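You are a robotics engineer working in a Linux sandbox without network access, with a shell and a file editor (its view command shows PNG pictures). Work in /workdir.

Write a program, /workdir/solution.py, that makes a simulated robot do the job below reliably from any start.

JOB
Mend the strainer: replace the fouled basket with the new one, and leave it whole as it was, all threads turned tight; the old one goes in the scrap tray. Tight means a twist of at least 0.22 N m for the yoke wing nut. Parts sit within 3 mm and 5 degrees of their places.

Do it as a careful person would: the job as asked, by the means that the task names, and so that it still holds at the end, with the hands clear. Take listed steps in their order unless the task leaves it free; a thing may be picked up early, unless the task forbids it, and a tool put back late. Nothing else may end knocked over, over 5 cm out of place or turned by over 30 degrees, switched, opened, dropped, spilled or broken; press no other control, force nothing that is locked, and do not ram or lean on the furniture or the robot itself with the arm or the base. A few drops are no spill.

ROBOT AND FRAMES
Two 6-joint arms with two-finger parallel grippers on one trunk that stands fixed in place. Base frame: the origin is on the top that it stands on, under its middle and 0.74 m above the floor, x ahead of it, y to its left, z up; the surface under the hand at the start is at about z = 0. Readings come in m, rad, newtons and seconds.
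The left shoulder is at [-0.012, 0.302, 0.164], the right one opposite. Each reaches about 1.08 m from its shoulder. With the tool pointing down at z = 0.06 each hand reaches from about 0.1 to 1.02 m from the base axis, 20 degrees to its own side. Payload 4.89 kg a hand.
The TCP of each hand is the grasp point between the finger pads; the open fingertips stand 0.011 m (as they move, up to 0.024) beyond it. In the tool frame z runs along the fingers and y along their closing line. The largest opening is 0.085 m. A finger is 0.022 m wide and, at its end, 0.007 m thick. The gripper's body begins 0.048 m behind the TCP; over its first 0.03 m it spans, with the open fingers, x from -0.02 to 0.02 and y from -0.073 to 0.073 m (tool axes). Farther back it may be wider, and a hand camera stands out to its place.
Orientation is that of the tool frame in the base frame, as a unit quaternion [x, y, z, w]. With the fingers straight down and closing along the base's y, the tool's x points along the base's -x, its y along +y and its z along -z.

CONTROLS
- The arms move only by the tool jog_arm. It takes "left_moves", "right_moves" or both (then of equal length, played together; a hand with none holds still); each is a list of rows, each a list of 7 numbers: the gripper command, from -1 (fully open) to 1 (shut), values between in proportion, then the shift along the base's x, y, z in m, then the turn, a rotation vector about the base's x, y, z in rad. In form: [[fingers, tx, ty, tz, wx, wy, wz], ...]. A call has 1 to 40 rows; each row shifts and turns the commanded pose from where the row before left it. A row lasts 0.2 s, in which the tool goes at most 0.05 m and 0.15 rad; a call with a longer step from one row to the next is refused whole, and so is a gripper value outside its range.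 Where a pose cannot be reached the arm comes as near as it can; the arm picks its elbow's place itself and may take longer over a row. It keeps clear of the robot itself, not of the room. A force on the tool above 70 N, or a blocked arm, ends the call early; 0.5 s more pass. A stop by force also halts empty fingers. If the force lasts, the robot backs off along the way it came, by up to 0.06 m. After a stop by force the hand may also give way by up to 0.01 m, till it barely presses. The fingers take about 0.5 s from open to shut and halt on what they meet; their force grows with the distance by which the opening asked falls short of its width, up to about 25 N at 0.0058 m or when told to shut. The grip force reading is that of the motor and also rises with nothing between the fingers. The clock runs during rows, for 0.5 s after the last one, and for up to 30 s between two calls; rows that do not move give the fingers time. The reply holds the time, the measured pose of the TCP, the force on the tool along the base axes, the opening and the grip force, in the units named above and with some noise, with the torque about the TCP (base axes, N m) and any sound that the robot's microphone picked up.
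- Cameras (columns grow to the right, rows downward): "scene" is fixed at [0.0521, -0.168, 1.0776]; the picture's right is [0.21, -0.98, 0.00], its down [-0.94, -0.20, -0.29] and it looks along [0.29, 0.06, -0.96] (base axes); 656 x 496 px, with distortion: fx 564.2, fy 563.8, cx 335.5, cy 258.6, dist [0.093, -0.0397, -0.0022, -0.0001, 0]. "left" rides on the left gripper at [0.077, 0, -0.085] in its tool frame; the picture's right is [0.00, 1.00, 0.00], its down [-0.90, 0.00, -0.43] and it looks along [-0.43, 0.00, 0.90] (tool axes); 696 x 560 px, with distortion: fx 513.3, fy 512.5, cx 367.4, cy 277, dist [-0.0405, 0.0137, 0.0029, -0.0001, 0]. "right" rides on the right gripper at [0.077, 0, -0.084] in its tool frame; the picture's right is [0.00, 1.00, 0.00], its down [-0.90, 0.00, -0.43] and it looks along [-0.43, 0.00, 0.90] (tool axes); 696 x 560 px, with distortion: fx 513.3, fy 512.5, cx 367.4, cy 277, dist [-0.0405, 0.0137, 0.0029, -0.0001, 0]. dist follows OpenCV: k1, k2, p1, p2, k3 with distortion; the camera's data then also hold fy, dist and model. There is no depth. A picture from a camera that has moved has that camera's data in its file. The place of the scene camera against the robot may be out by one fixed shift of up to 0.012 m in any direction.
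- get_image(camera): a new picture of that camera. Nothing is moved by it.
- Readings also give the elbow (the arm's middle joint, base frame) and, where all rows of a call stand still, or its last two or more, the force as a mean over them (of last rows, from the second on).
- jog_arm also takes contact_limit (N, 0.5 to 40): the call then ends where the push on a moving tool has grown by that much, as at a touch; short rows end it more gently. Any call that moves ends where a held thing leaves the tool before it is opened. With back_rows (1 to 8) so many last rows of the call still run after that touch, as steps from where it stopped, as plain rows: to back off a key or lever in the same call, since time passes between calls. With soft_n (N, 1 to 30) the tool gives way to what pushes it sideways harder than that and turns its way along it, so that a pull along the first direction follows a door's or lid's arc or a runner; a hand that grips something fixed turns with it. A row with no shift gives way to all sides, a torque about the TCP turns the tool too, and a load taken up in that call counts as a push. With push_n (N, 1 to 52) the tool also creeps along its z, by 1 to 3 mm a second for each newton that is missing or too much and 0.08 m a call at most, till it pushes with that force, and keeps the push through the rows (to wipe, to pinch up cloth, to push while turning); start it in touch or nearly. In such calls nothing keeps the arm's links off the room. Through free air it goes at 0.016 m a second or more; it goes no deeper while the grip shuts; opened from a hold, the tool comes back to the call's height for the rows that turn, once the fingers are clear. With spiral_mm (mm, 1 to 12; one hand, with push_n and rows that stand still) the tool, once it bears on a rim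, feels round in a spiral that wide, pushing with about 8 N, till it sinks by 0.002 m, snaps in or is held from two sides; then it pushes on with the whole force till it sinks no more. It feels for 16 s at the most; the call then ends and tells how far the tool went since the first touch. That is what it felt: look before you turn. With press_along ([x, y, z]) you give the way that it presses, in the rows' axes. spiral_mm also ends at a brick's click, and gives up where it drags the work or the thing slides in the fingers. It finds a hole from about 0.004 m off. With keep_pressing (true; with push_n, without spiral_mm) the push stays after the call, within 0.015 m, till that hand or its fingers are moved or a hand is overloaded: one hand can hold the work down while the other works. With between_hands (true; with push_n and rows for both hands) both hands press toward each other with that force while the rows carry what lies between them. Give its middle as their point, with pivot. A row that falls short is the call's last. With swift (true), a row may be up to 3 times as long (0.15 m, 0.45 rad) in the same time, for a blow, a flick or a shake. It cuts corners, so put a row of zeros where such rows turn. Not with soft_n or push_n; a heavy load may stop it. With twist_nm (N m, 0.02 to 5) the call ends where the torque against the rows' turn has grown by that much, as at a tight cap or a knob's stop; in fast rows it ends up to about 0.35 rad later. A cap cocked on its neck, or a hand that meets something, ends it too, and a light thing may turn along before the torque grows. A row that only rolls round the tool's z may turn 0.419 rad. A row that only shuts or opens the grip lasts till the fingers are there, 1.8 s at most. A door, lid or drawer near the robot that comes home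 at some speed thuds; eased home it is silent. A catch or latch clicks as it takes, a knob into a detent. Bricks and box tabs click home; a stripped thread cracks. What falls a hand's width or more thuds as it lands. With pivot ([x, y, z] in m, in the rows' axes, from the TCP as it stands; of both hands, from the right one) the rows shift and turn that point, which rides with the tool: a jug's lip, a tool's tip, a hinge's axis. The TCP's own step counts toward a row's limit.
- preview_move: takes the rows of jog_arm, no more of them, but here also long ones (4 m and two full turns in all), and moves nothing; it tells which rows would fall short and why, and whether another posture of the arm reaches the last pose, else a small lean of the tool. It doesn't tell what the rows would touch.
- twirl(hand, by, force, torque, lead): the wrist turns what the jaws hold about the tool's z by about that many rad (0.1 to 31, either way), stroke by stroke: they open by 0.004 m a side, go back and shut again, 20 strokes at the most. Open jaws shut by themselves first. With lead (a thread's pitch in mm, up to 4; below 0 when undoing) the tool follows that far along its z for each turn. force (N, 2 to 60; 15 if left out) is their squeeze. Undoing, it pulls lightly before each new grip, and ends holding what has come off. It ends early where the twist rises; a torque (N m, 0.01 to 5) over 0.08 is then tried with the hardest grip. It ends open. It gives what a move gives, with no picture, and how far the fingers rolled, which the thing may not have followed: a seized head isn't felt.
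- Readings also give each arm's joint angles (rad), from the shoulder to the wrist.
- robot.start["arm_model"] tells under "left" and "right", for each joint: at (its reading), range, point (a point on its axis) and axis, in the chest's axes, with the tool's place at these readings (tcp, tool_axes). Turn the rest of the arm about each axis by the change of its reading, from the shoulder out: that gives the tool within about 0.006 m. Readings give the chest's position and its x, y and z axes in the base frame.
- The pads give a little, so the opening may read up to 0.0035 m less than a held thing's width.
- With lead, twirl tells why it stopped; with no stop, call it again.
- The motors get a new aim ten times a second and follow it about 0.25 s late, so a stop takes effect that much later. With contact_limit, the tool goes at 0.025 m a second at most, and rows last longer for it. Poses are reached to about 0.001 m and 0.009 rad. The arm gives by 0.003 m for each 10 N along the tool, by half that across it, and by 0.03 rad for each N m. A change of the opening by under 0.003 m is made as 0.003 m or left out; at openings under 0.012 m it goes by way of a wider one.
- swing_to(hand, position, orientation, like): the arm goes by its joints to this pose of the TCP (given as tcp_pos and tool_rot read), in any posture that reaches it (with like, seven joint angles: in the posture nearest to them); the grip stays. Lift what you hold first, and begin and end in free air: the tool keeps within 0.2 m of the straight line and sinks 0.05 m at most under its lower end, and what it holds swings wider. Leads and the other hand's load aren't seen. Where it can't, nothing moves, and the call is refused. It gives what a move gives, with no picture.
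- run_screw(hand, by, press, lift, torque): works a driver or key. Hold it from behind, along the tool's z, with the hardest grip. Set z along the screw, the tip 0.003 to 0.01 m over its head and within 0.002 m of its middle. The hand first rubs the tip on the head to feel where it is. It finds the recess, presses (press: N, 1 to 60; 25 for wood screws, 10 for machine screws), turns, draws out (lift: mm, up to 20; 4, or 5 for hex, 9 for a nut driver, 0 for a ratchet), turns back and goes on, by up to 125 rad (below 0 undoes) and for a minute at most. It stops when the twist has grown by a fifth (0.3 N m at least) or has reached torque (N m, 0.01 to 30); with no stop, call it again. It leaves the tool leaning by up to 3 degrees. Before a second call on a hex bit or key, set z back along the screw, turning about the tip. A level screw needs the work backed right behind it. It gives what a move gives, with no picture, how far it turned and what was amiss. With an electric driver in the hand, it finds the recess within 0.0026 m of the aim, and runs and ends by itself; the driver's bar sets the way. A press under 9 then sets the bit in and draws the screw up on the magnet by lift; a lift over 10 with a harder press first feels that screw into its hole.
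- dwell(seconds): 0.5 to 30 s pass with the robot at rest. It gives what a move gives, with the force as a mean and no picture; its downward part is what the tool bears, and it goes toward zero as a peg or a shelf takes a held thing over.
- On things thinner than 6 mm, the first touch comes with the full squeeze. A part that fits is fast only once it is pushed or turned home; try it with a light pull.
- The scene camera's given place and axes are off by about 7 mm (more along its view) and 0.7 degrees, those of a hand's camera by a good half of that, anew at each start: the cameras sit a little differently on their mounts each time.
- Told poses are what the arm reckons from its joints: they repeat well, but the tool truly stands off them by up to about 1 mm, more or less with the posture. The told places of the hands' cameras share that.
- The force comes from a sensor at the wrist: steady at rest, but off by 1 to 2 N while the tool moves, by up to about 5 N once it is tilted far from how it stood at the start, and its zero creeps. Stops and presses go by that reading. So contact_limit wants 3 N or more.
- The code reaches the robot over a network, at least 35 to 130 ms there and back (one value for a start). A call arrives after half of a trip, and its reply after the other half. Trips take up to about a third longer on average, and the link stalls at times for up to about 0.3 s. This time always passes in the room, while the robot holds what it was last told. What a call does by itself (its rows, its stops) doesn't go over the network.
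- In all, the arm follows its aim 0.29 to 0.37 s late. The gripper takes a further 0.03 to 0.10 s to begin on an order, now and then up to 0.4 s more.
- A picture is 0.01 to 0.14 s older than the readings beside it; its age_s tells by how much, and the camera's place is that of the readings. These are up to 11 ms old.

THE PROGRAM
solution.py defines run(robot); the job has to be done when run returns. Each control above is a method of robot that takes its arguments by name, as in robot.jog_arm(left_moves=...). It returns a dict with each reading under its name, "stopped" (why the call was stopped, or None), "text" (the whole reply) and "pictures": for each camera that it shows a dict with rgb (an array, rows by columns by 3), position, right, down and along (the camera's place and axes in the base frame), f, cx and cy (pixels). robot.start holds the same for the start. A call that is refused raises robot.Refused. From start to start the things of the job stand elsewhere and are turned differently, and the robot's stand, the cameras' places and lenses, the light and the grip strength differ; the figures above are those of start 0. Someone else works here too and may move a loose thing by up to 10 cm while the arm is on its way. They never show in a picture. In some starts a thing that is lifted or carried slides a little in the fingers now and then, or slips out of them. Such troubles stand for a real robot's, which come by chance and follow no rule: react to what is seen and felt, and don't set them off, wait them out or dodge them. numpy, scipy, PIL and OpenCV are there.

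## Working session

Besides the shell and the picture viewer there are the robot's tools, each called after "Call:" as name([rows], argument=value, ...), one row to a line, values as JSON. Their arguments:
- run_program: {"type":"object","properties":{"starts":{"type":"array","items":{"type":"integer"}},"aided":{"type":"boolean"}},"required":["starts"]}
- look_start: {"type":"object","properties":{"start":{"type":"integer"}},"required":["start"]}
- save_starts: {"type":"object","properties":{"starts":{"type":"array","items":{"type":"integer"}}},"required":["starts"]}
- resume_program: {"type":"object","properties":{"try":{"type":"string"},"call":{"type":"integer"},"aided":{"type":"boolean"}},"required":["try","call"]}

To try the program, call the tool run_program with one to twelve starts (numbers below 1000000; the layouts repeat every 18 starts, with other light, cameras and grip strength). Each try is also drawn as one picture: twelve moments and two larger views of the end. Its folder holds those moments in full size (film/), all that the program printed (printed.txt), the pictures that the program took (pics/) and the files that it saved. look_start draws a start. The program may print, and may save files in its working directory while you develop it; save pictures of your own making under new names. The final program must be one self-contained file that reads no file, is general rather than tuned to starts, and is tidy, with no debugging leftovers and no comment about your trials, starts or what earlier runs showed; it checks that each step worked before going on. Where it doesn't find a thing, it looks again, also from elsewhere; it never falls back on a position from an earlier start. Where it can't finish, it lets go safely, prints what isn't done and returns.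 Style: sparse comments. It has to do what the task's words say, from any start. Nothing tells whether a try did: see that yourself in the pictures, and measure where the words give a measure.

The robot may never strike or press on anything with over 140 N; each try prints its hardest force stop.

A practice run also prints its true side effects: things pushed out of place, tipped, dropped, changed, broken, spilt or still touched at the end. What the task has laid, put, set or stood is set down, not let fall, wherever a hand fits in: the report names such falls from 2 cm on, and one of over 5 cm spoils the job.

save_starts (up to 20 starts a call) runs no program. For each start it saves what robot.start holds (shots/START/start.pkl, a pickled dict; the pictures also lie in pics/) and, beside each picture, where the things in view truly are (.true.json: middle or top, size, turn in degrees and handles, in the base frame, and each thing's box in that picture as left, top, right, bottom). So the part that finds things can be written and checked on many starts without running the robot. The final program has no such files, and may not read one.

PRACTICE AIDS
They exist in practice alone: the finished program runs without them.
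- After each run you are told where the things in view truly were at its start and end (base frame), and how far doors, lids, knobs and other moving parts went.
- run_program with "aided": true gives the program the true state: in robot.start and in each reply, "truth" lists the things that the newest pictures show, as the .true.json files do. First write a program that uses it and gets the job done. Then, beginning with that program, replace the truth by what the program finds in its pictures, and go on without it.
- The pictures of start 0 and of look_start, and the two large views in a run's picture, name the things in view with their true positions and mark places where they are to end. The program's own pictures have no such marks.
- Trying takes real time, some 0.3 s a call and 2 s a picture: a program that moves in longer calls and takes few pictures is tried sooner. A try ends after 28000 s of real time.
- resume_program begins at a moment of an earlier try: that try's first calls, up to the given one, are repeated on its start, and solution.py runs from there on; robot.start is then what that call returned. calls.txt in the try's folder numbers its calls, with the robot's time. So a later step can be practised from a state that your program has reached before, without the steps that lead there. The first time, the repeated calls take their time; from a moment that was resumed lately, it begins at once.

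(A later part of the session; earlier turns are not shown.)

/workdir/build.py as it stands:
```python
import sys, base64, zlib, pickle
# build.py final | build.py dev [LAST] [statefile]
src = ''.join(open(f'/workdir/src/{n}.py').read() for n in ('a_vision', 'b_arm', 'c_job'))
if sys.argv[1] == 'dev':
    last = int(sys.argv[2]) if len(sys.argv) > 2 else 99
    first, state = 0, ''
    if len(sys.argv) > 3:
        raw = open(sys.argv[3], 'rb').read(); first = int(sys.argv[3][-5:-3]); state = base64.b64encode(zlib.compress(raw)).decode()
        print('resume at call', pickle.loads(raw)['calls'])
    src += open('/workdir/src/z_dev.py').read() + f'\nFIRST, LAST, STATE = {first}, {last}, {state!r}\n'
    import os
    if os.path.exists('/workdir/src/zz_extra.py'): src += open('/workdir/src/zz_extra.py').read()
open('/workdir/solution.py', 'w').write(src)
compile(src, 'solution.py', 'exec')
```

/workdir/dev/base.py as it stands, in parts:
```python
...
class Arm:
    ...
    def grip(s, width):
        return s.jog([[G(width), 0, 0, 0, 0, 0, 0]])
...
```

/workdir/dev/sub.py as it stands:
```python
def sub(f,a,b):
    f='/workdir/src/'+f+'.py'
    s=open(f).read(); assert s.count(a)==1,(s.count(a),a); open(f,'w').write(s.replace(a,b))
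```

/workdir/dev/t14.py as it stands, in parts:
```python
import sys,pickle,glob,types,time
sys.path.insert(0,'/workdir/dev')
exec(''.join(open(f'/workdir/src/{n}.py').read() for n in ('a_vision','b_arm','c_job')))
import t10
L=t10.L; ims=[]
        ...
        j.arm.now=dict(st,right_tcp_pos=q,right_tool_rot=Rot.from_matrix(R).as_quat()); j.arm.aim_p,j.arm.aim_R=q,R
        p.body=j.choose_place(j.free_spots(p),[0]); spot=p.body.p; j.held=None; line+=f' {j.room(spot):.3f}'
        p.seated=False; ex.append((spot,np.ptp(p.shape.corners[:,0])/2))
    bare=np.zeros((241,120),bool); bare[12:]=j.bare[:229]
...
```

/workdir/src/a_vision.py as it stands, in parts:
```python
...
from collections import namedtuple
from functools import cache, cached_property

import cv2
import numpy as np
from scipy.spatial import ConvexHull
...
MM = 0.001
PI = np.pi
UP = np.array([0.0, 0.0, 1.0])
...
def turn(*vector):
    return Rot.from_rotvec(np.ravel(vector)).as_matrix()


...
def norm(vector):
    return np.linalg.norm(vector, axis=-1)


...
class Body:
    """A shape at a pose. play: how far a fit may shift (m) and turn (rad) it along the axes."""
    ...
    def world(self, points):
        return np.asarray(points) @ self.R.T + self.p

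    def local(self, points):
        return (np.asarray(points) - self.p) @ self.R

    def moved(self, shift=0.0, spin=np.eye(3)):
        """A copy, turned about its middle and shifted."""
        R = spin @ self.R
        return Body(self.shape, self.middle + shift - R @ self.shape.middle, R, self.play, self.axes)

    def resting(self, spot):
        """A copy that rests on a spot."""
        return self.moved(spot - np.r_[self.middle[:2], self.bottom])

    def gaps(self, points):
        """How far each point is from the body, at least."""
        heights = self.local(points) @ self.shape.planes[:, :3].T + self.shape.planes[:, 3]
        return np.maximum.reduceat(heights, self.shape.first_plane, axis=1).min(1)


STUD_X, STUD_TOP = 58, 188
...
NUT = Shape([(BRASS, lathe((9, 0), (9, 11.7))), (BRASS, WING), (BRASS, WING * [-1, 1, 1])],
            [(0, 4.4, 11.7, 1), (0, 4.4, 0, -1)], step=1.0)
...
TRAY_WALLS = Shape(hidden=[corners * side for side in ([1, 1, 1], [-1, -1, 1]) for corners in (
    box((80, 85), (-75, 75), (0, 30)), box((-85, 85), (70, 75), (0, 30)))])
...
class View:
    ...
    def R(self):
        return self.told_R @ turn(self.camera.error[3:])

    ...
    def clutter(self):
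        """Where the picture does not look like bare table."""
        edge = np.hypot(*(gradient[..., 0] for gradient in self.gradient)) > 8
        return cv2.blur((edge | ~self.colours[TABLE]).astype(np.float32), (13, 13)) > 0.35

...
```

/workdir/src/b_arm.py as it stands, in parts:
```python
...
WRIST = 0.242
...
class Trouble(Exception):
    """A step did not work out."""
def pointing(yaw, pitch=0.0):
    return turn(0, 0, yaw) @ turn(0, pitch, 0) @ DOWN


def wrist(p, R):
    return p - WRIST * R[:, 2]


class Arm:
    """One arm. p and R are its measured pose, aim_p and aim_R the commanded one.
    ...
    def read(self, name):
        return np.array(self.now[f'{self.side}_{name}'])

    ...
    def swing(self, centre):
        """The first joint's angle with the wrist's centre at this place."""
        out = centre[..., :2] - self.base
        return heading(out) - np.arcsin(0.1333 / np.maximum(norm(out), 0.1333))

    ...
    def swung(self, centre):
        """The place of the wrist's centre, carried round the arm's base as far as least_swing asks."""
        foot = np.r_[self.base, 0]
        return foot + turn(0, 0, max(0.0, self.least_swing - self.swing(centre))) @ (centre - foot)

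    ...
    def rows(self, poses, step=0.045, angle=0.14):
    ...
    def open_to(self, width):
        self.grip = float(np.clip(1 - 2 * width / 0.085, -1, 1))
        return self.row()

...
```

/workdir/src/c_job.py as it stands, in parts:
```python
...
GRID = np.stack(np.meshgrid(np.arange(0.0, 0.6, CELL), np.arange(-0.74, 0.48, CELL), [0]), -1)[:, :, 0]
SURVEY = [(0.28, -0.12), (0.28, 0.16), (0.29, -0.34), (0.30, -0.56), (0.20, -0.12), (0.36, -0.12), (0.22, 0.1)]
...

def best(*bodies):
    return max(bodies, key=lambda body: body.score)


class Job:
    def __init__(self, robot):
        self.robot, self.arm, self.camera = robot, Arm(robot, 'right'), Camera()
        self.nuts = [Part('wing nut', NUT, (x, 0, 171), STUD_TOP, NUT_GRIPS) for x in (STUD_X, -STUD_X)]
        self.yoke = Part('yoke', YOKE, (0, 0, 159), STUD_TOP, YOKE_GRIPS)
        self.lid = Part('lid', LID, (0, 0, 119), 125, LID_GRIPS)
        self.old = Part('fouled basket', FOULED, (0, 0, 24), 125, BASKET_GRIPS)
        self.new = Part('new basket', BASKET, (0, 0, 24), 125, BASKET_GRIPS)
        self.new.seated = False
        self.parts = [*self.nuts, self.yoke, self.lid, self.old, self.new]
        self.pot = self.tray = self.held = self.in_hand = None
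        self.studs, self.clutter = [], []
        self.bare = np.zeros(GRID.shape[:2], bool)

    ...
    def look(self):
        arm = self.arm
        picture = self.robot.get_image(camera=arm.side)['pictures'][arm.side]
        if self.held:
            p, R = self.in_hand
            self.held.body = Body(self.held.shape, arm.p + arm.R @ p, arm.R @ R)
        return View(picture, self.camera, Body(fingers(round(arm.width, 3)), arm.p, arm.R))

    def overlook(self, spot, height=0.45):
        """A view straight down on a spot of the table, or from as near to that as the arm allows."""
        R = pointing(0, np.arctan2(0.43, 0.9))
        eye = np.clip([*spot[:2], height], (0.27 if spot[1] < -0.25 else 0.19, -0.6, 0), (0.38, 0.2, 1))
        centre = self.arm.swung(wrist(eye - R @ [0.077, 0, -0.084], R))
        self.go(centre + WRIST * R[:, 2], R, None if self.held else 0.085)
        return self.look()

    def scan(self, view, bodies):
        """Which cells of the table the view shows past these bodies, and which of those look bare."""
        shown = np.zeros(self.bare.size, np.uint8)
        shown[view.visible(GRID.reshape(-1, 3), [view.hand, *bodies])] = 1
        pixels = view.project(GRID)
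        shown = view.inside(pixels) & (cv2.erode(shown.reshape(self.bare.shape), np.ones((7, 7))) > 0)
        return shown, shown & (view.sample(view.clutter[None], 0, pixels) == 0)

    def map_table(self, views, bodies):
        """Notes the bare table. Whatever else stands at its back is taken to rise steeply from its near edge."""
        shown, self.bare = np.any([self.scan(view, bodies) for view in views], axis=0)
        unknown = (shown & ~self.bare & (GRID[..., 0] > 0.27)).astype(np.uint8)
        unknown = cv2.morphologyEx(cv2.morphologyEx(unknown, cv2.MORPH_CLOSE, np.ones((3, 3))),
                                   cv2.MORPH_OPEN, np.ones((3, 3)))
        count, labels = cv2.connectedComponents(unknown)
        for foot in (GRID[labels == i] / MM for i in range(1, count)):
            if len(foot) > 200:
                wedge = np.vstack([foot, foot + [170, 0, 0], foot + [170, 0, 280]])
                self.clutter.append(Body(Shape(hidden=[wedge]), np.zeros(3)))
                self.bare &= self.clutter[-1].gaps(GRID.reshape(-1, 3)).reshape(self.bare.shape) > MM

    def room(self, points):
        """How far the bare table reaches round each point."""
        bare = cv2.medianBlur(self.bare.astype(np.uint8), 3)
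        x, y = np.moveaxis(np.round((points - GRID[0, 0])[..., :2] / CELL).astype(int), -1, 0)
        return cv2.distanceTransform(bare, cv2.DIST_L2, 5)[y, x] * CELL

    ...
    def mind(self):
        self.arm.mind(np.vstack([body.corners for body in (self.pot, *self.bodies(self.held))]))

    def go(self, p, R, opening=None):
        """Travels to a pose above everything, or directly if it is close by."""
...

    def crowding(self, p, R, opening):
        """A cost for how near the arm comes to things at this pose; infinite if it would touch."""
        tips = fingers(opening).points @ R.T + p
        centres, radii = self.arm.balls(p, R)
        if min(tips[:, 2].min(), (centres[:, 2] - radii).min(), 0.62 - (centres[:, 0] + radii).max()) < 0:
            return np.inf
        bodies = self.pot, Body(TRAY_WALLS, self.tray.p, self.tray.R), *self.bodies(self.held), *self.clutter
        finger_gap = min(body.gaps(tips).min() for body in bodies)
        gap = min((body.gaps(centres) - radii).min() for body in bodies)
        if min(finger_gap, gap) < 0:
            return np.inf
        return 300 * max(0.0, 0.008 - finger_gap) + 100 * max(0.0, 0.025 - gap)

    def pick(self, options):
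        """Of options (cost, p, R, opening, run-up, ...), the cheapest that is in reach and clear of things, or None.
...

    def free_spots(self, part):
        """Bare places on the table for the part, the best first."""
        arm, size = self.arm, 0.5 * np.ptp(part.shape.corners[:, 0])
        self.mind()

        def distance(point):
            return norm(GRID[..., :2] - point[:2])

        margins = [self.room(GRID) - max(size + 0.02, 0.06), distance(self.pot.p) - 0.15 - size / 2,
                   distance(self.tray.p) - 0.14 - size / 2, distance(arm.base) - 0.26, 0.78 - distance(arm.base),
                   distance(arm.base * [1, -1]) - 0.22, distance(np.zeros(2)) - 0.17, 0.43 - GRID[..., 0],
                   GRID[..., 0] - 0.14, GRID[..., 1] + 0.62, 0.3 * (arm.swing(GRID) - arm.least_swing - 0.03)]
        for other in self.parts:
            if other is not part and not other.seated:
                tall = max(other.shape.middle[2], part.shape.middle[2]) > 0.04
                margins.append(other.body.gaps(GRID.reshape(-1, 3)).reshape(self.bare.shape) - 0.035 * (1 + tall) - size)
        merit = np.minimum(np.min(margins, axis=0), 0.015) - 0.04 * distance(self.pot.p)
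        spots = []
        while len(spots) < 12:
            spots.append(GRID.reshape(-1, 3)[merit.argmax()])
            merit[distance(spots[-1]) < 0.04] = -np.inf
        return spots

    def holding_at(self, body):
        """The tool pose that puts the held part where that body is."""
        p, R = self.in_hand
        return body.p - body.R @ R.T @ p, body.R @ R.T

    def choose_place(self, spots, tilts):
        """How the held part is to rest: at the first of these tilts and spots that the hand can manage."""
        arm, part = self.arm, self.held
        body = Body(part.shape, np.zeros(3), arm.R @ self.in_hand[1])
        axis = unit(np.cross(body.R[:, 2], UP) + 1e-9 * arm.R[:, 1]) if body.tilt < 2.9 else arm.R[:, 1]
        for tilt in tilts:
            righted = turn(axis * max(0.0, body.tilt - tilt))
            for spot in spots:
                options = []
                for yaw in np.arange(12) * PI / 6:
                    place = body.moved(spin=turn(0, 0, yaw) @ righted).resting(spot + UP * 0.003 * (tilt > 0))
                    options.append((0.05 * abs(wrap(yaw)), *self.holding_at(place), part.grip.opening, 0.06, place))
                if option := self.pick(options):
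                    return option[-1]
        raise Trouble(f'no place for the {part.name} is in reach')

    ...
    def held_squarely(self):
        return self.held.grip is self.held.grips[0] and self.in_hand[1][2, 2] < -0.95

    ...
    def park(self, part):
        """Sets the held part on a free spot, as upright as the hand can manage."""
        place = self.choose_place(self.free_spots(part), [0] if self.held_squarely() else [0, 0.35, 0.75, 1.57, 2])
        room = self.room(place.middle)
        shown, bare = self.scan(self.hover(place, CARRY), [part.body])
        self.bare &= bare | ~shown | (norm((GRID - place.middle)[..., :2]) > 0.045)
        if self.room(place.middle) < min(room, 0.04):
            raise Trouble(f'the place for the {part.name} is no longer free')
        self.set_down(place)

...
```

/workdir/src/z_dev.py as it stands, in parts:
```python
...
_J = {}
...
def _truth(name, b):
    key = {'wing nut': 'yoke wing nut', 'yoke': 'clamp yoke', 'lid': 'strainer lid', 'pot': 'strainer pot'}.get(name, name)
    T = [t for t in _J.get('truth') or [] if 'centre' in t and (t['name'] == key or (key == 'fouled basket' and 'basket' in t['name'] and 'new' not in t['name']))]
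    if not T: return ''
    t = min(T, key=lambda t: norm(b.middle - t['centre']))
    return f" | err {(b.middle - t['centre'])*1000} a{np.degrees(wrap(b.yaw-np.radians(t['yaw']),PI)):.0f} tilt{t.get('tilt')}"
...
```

View /workdir/pics/a.png

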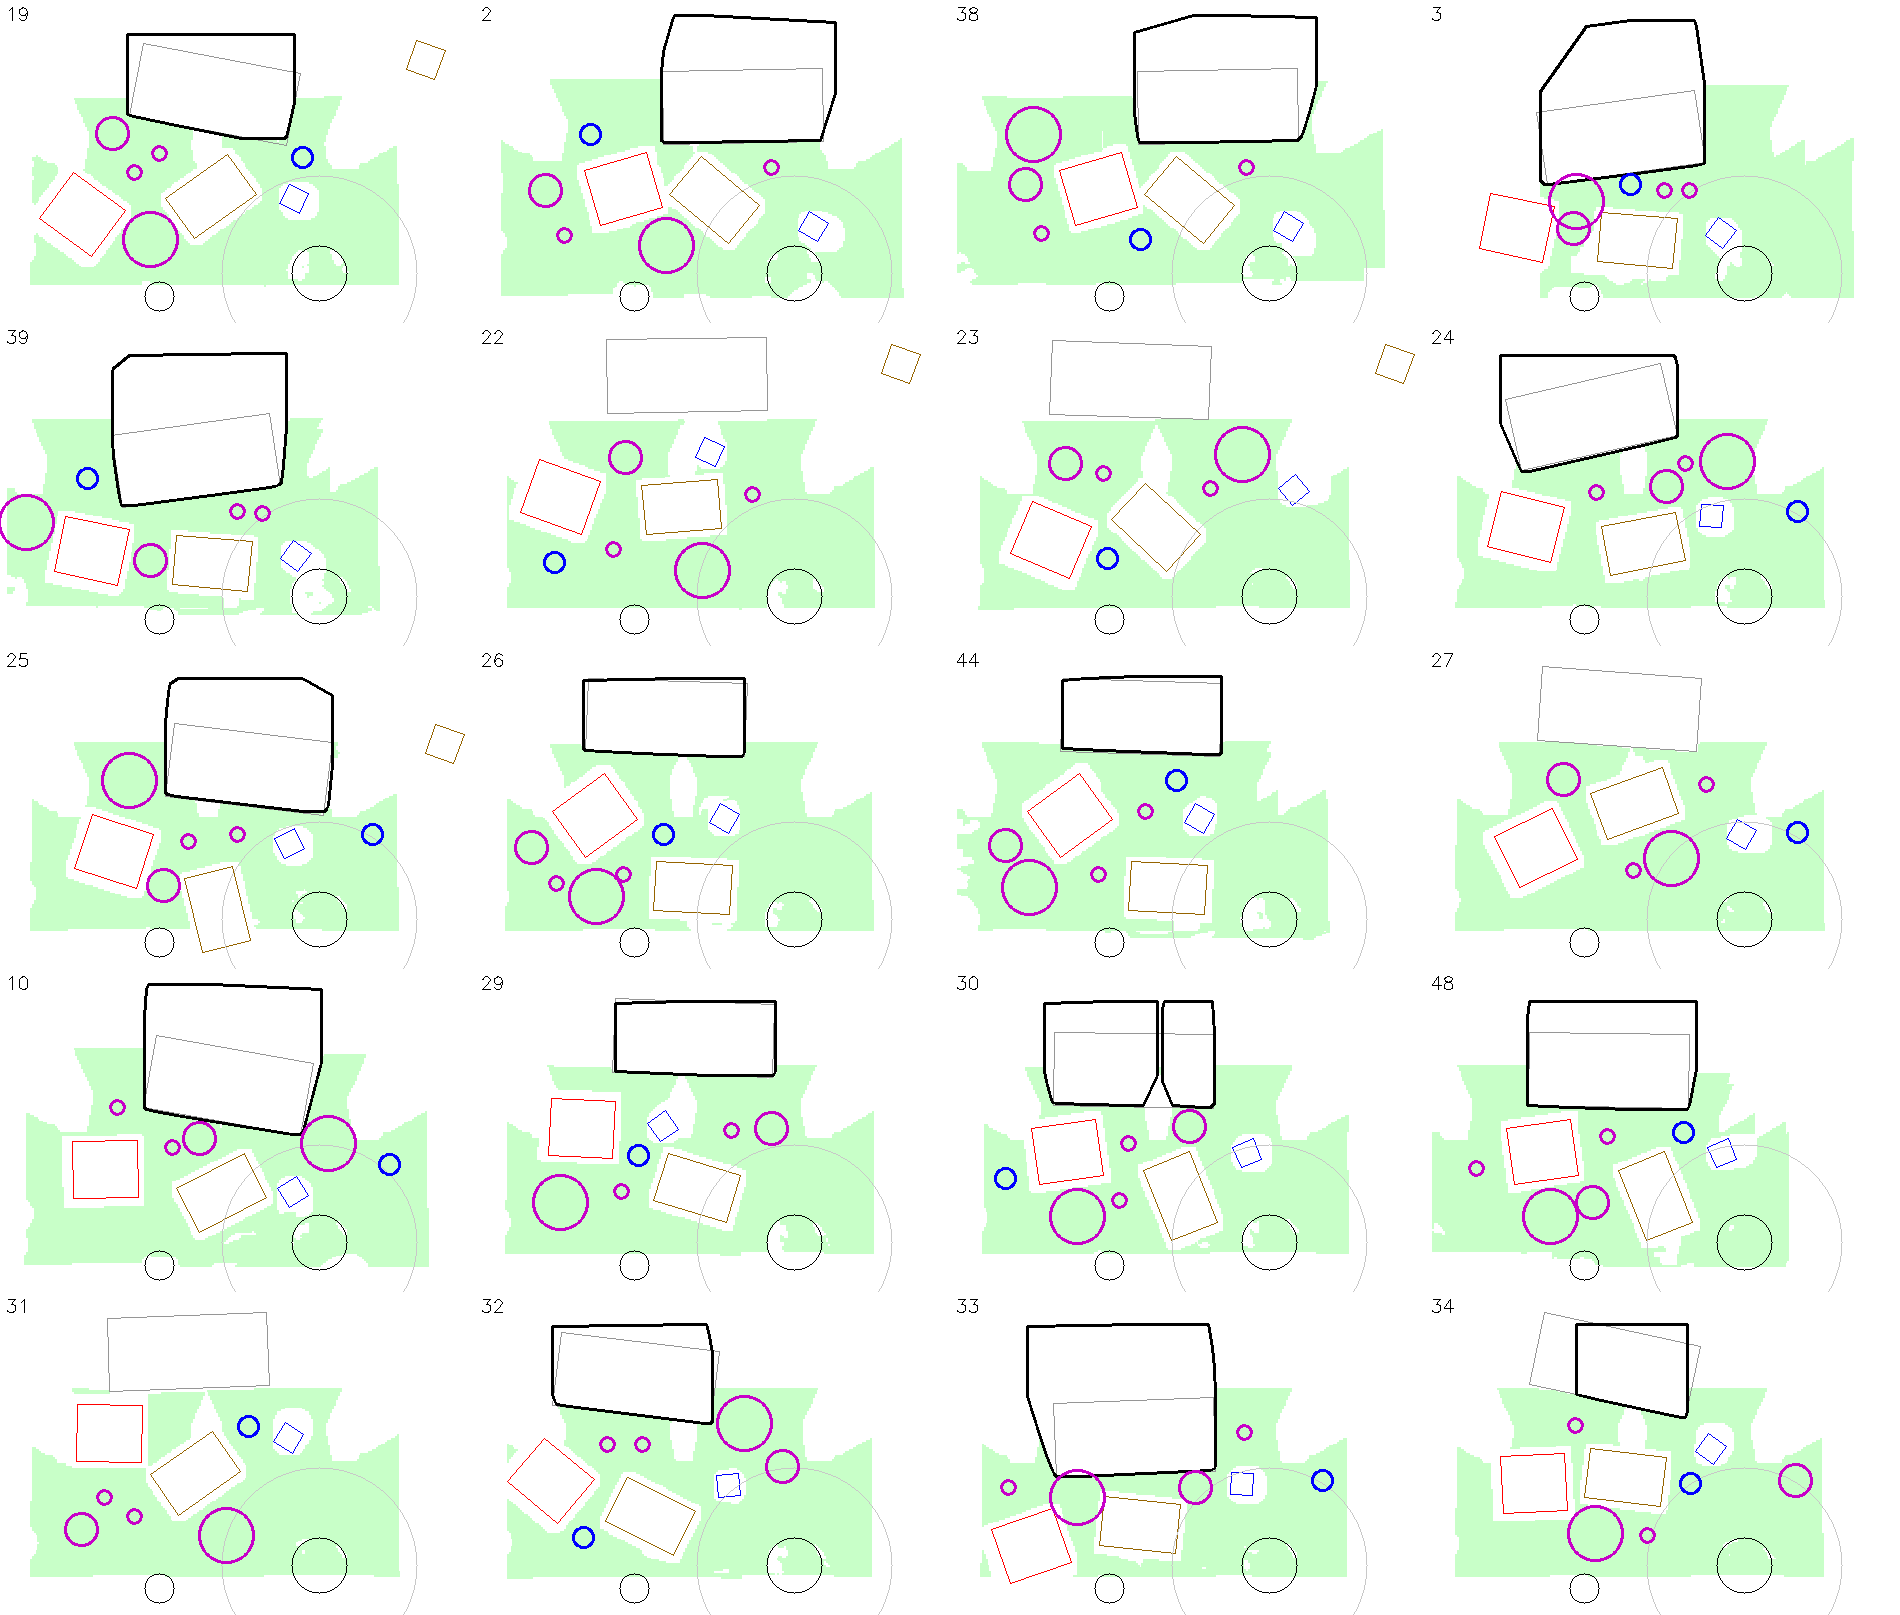

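```bash
cd /workdir && cat > /tmp/e3.py <<'EOF'
import sys; sys.path.insert(0,'/workdir/dev')
from sub import sub
C='c_job'
sub(C,"np.ones((7, 7))) > 0)","np.ones((5, 5))) > 0)")
sub(C,'''        eye = np.clip([*spot[:2], height], (0.27 if spot[1] < -0.25 else 0.19, -0.6, 0), (0.38, 0.2, 1))
        centre = self.arm.swung(wrist(eye - R @ [0.077, 0, -0.084], R))
        self.go(centre + WRIST * R[:, 2], R, None if self.held else 0.085)
        return self.look()
''','''        centre = self.arm.swung(wrist(vantage(spot, height) - R @ [0.077, 0, -0.084], R))
        self.go(centre + WRIST * R[:, 2], R, None if self.held else 0.085)
        return self.look()

    def look_round(self, spot):
        """Views of a spot from three sides."""
        p, views = self.arm.swung(vantage(spot, 0.25)), []
        for roll in (-2.1, 0, 2.1):
            self.go(p, pointing(self.arm.swing(p) - roll), 0.085)
            views.append(self.look())
        return views
''')
sub(C,'''def best(''','''def vantage(spot, height):
    """A point above a spot, or as near to that as the robot's body and the back of the table allow."""
    return np.clip([*spot[:2], height], (0.28 if spot[1] < -0.25 else 0.19, -0.6, 0), (0.38, 0.2, 1))


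def best(''')
sub(C,'''    def crowding(self, p, R, opening):''','''    def gaps(self, points):
        """How far each point is from the things on the table, save the one in the hand."""
        bodies = self.pot, Body(TRAY_WALLS, self.tray.p, self.tray.R), *self.bodies(self.held), *self.clutter
        return np.min([body.gaps(points) for body in bodies], axis=0)

    def crowding(self, p, R, opening):''')
sub(C,'''        bodies = self.pot, Body(TRAY_WALLS, self.tray.p, self.tray.R), *self.bodies(self.held), *self.clutter
        finger_gap = min(body.gaps(tips).min() for body in bodies)
        gap = min((body.gaps(centres) - radii).min() for body in bodies)
        if min(finger_gap, gap) < 0:
            return np.inf
        return 300 * max(0.0, 0.008 - finger_gap) + 100 * max(0.0, 0.025 - gap)
''','''        return squeeze(self.gaps(tips), 0.012) + squeeze(self.gaps(centres) - radii, 0.025)
''')
sub(C,'''def best(''','''def squeeze(gaps, wanted):
    """A cost for the least of the gaps falling short of what is wanted."""
    return 3 * max(0.0, 1 - gaps.min() / wanted) if gaps.min() > 0 else np.inf


def best(''')
s=open('/workdir/src/c_job.py').read()
a=s.index('    def free_spots('); b=s.index('    def holding_at(')
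s=s[:a]+'''    def free_spots(self):
        """Bare places on the table in easy reach, the best first."""
        arm, spots = self.arm, []
        self.mind()

        def distance(point):
            return norm(GRID[..., :2] - point[:2])

        margins = [self.room(GRID) - 0.055, self.gaps(GRID + UP * 0.01) - 0.075, distance(self.pot.p) - 0.15,
                   distance(arm.base) - 0.25, 0.75 - distance(arm.base), distance(arm.base * [1, -1]) - 0.25,
                   distance(np.zeros(2)) - 0.17, 0.43 - GRID[..., 0], GRID[..., 0] - 0.14, GRID[..., 1] + 0.62,
                   0.3 * (arm.swing(GRID) - arm.least_swing - 0.03)]
        merit = np.minimum(np.min(margins, axis=0), 0.01) - 0.05 * distance(self.pot.p)
        while len(spots) < 20:
            spots.append(GRID.reshape(-1, 3)[merit.argmax()])
            merit[distance(spots[-1]) < 0.04] = -np.inf
        return spots

'''+s[b:]
a=s.index('        for tilt in tilts:'); b=s.index("        raise Trouble(f'no place for")
s=s[:a]+'''        for tilt in tilts:
            righted, options = turn(axis * max(0.0, body.tilt - tilt)), []
            for (rank, spot), yaw in product(enumerate(spots), np.arange(-6, 6) * PI / 6):
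                place = body.moved(spin=turn(0, 0, yaw) @ righted).resting(spot + UP * 0.003 * (tilt > 0))
                cost = 0.1 * rank + 0.05 * abs(yaw) + 2 * squeeze(self.gaps(place.world(part.shape.skin)) - 0.005, 0.04)
                options.append((cost, *self.holding_at(place), part.grip.opening, 0.06, place))
            if option := self.pick(options):
                return option[-1]
'''+s[b:]
s=s.replace('self.free_spots(part)','self.free_spots()').replace("at the first of these tilts and spots that","on one of the spots, at the first of the tilts that")
s=s.replace("self.clutter[-1].gaps(GRID.reshape(-1, 3)).reshape(self.bare.shape)","self.clutter[-1].gaps(GRID)")
open('/workdir/src/c_job.py','w').write(s)
sub('a_vision',"self.shape.first_plane, axis=1).min(1)","self.shape.first_plane, axis=-1).min(-1)")
sub('a_vision',"cached_property\n\nimport cv2","cached_property\nfrom itertools import product\n\nimport cv2")
EOF
python3 /tmp/e3.py && sed -i 's/j.free_spots(p)/j.free_spots()/; s/ex.append((spot,np.ptp(p.shape.corners\[:,0\])\/2))/ex.append(p.body)/; s/    for k,(q,r) in enumerate(ex):.*/    for k,b in enumerate(ex): cv2.polylines(im,[cv2.convexHull(np.array([t10.px(c) for c in b.corners]))],True,(200,0,200) if k<4 else (255,0,0),2)/' dev/t14.py && cd dev && python3 t14.py | cut -c1-70 | head -30
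cat > /workdir/src/zz_extra.py <<'EOF'

class Skip(Exception): pass
_rng = np.random.default_rng()
_send = Arm.send
def _dropsend(self, rows, **o):
    job = _J['job']; part = job.held
    if part and not part.seated and self is job.arm and not o and not getattr(part, 'dropped', False) and job.held_squarely():
        if not hasattr(part, 'budget'): part.budget = _rng.uniform(0.02, 0.26)
        p = self.aim_p.copy()
        for k, row in enumerate(rows):
            p += row[1:4]
            if part is not job.new: part.budget -= norm(np.array(row[1:4]))
            if (norm((p - job.pot.p)[:2]) < 0.6 * part.budget and p[2] > 0.3) if part is job.new else part.budget < 0:
                part.dropped = True
                self.grip = 1 - 2 * (part.grip.width + 0.012) / 0.085
                tail = (rows[k + 1:] + [self.row()] * 3)[:3]
                _send(self, rows[:k + 1] + [[self.grip, *r[1:]] for r in tail])
                L('DROP', part.name, p * 1000, 'from pot', norm((p - job.pot.p)[:2]))
                _send(self, [self.open_to(0.085)] * 8)
                return 'dropped'
    return _send(self, rows, **o)
Arm.send = _dropsend
def _find(self, part):
    key = {'wing nut': 'yoke wing nut', 'yoke': 'clamp yoke', 'lid': 'strainer lid'}.get(part.name, part.name)
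    first = _J['n'] + 1; hint = part.body.middle
    for spot in [hint, *SURVEY[:4]]:
        self.overlook(spot)
        T = [t for t in _J['truth'] if t['name'] == key and 'centre' in t]
        if part.shape is NUT:
            o = [n for n in self.nuts if n is not part][0].body.middle
            T = [t for t in T if norm(o - t['centre']) > 0.012]
        if T: break
    else:
        L('LOST', part.name); part.body = None; raise Skip
    t = T[0]; n1 = _J['n']
    self.look_round(np.array(t['centre']))
    L('REST', part.name, np.array(t['centre']) * 1000, 'pot', self.pot.local(t['centre']) * 1000, 'tilt', t.get('tilt'), 'yaw', t['yaw'], 'views', first, n1)
    enc = lambda o: o and ([k for k, v in globals().items() if v is o.shape and k.isupper()][0], o.p, o.R)
    pickle.dump(dict(name=part.name, index=self.parts.index(part), hint=hint, truth=t, first=first, n1=n1, pot=enc(self.pot), tray=enc(self.tray), bare=self.bare, clutter=[b.shape.corners/MM for b in self.clutter], parts=[(enc(p.body), p.seated) for p in self.parts]), open(f'drop{self.parts.index(part)}.pk', 'wb'))
    b = Body(part.shape, np.zeros(3), turn(0, 0, np.radians(t['yaw'])))
    part.body = b.moved(t['centre'] - b.middle)
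    raise Skip
Job.find = _find
_att2 = Job.attempt
def _att3(self, action, *parts):
    try: _att2(self, action, *parts)
    except Skip: pass
Job.attempt = _att3
EOF
cd /workdir && python3 build.py dev 7
```

```text
1: 0.095 0.067 0.056 0.050 0.068 1 [ 0.  0. -1.] 2.8
2: 0.063 0.070 0.064 0.106 0.070 None [ 0.74 -0.45 -0.5 ] 2.7
2: 0.068 0.073 0.075 0.082 0.070 None [-0.7  -0.52 -0.5 ] 2.9
3: 0.068 0.054 0.043 0.045 0.046 1 [-0.29 -0.38 -0.88] 2.3
3: 0.068 0.053 0.047 0.055 0.076 1 [-0.29 -0.38 -0.88] 2.6
4: 0.076 0.078 0.075 0.075 0.062 1 [ 0.  0. -1.] 2.9
5: 0.073 0.065 0.109 0.075 0.073 1 [ 0.  0. -1.] 3.0
6: 0.065 0.065 0.070 0.045 0.058 1 [ 0.  0. -1.] 2.8
7: 0.072 0.076 0.060 0.075 0.068 1 [ 0.  0. -1.] 2.9
8: 0.069 0.068 0.065 0.055 0.058 1 [ 0.  0. -1.] 2.8
8: 0.090 0.068 0.070 0.067 0.063 1 [ 0.  0. -1.] 2.9
9: 0.082 0.077 0.075 0.065 0.066 1 [ 0.  0. -1.] 3.0
10: 0.063 0.073 0.060 0.050 0.065 1 [ 0.  0. -1.] 2.8
11: 0.080 0.095 0.080 0.088 0.053 1 [ 0.  0. -1.] 3.1
12: 0.066 0.059 0.060 0.070 0.070 None [-0.34 -0.8  -0.5 ] 2.5
12: 0.068 0.069 0.072 0.070 0.060 None [-0.34 -0.8  -0.5 ] 2.4
13: 0.082 0.072 0.120 0.065 0.065 1 [ 0.  0. -1.] 2.9
14: 0.068 0.071 0.095 0.065 0.058 1 [ 0.  0. -1.] 2.9
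15: 0.065 0.060 0.050 0.055 0.050 1 [ 0.  0. -1.] 2.6
16: 0.065 0.060 0.067 0.066 0.063 1 [ 0.  0. -1.] 2.9
```

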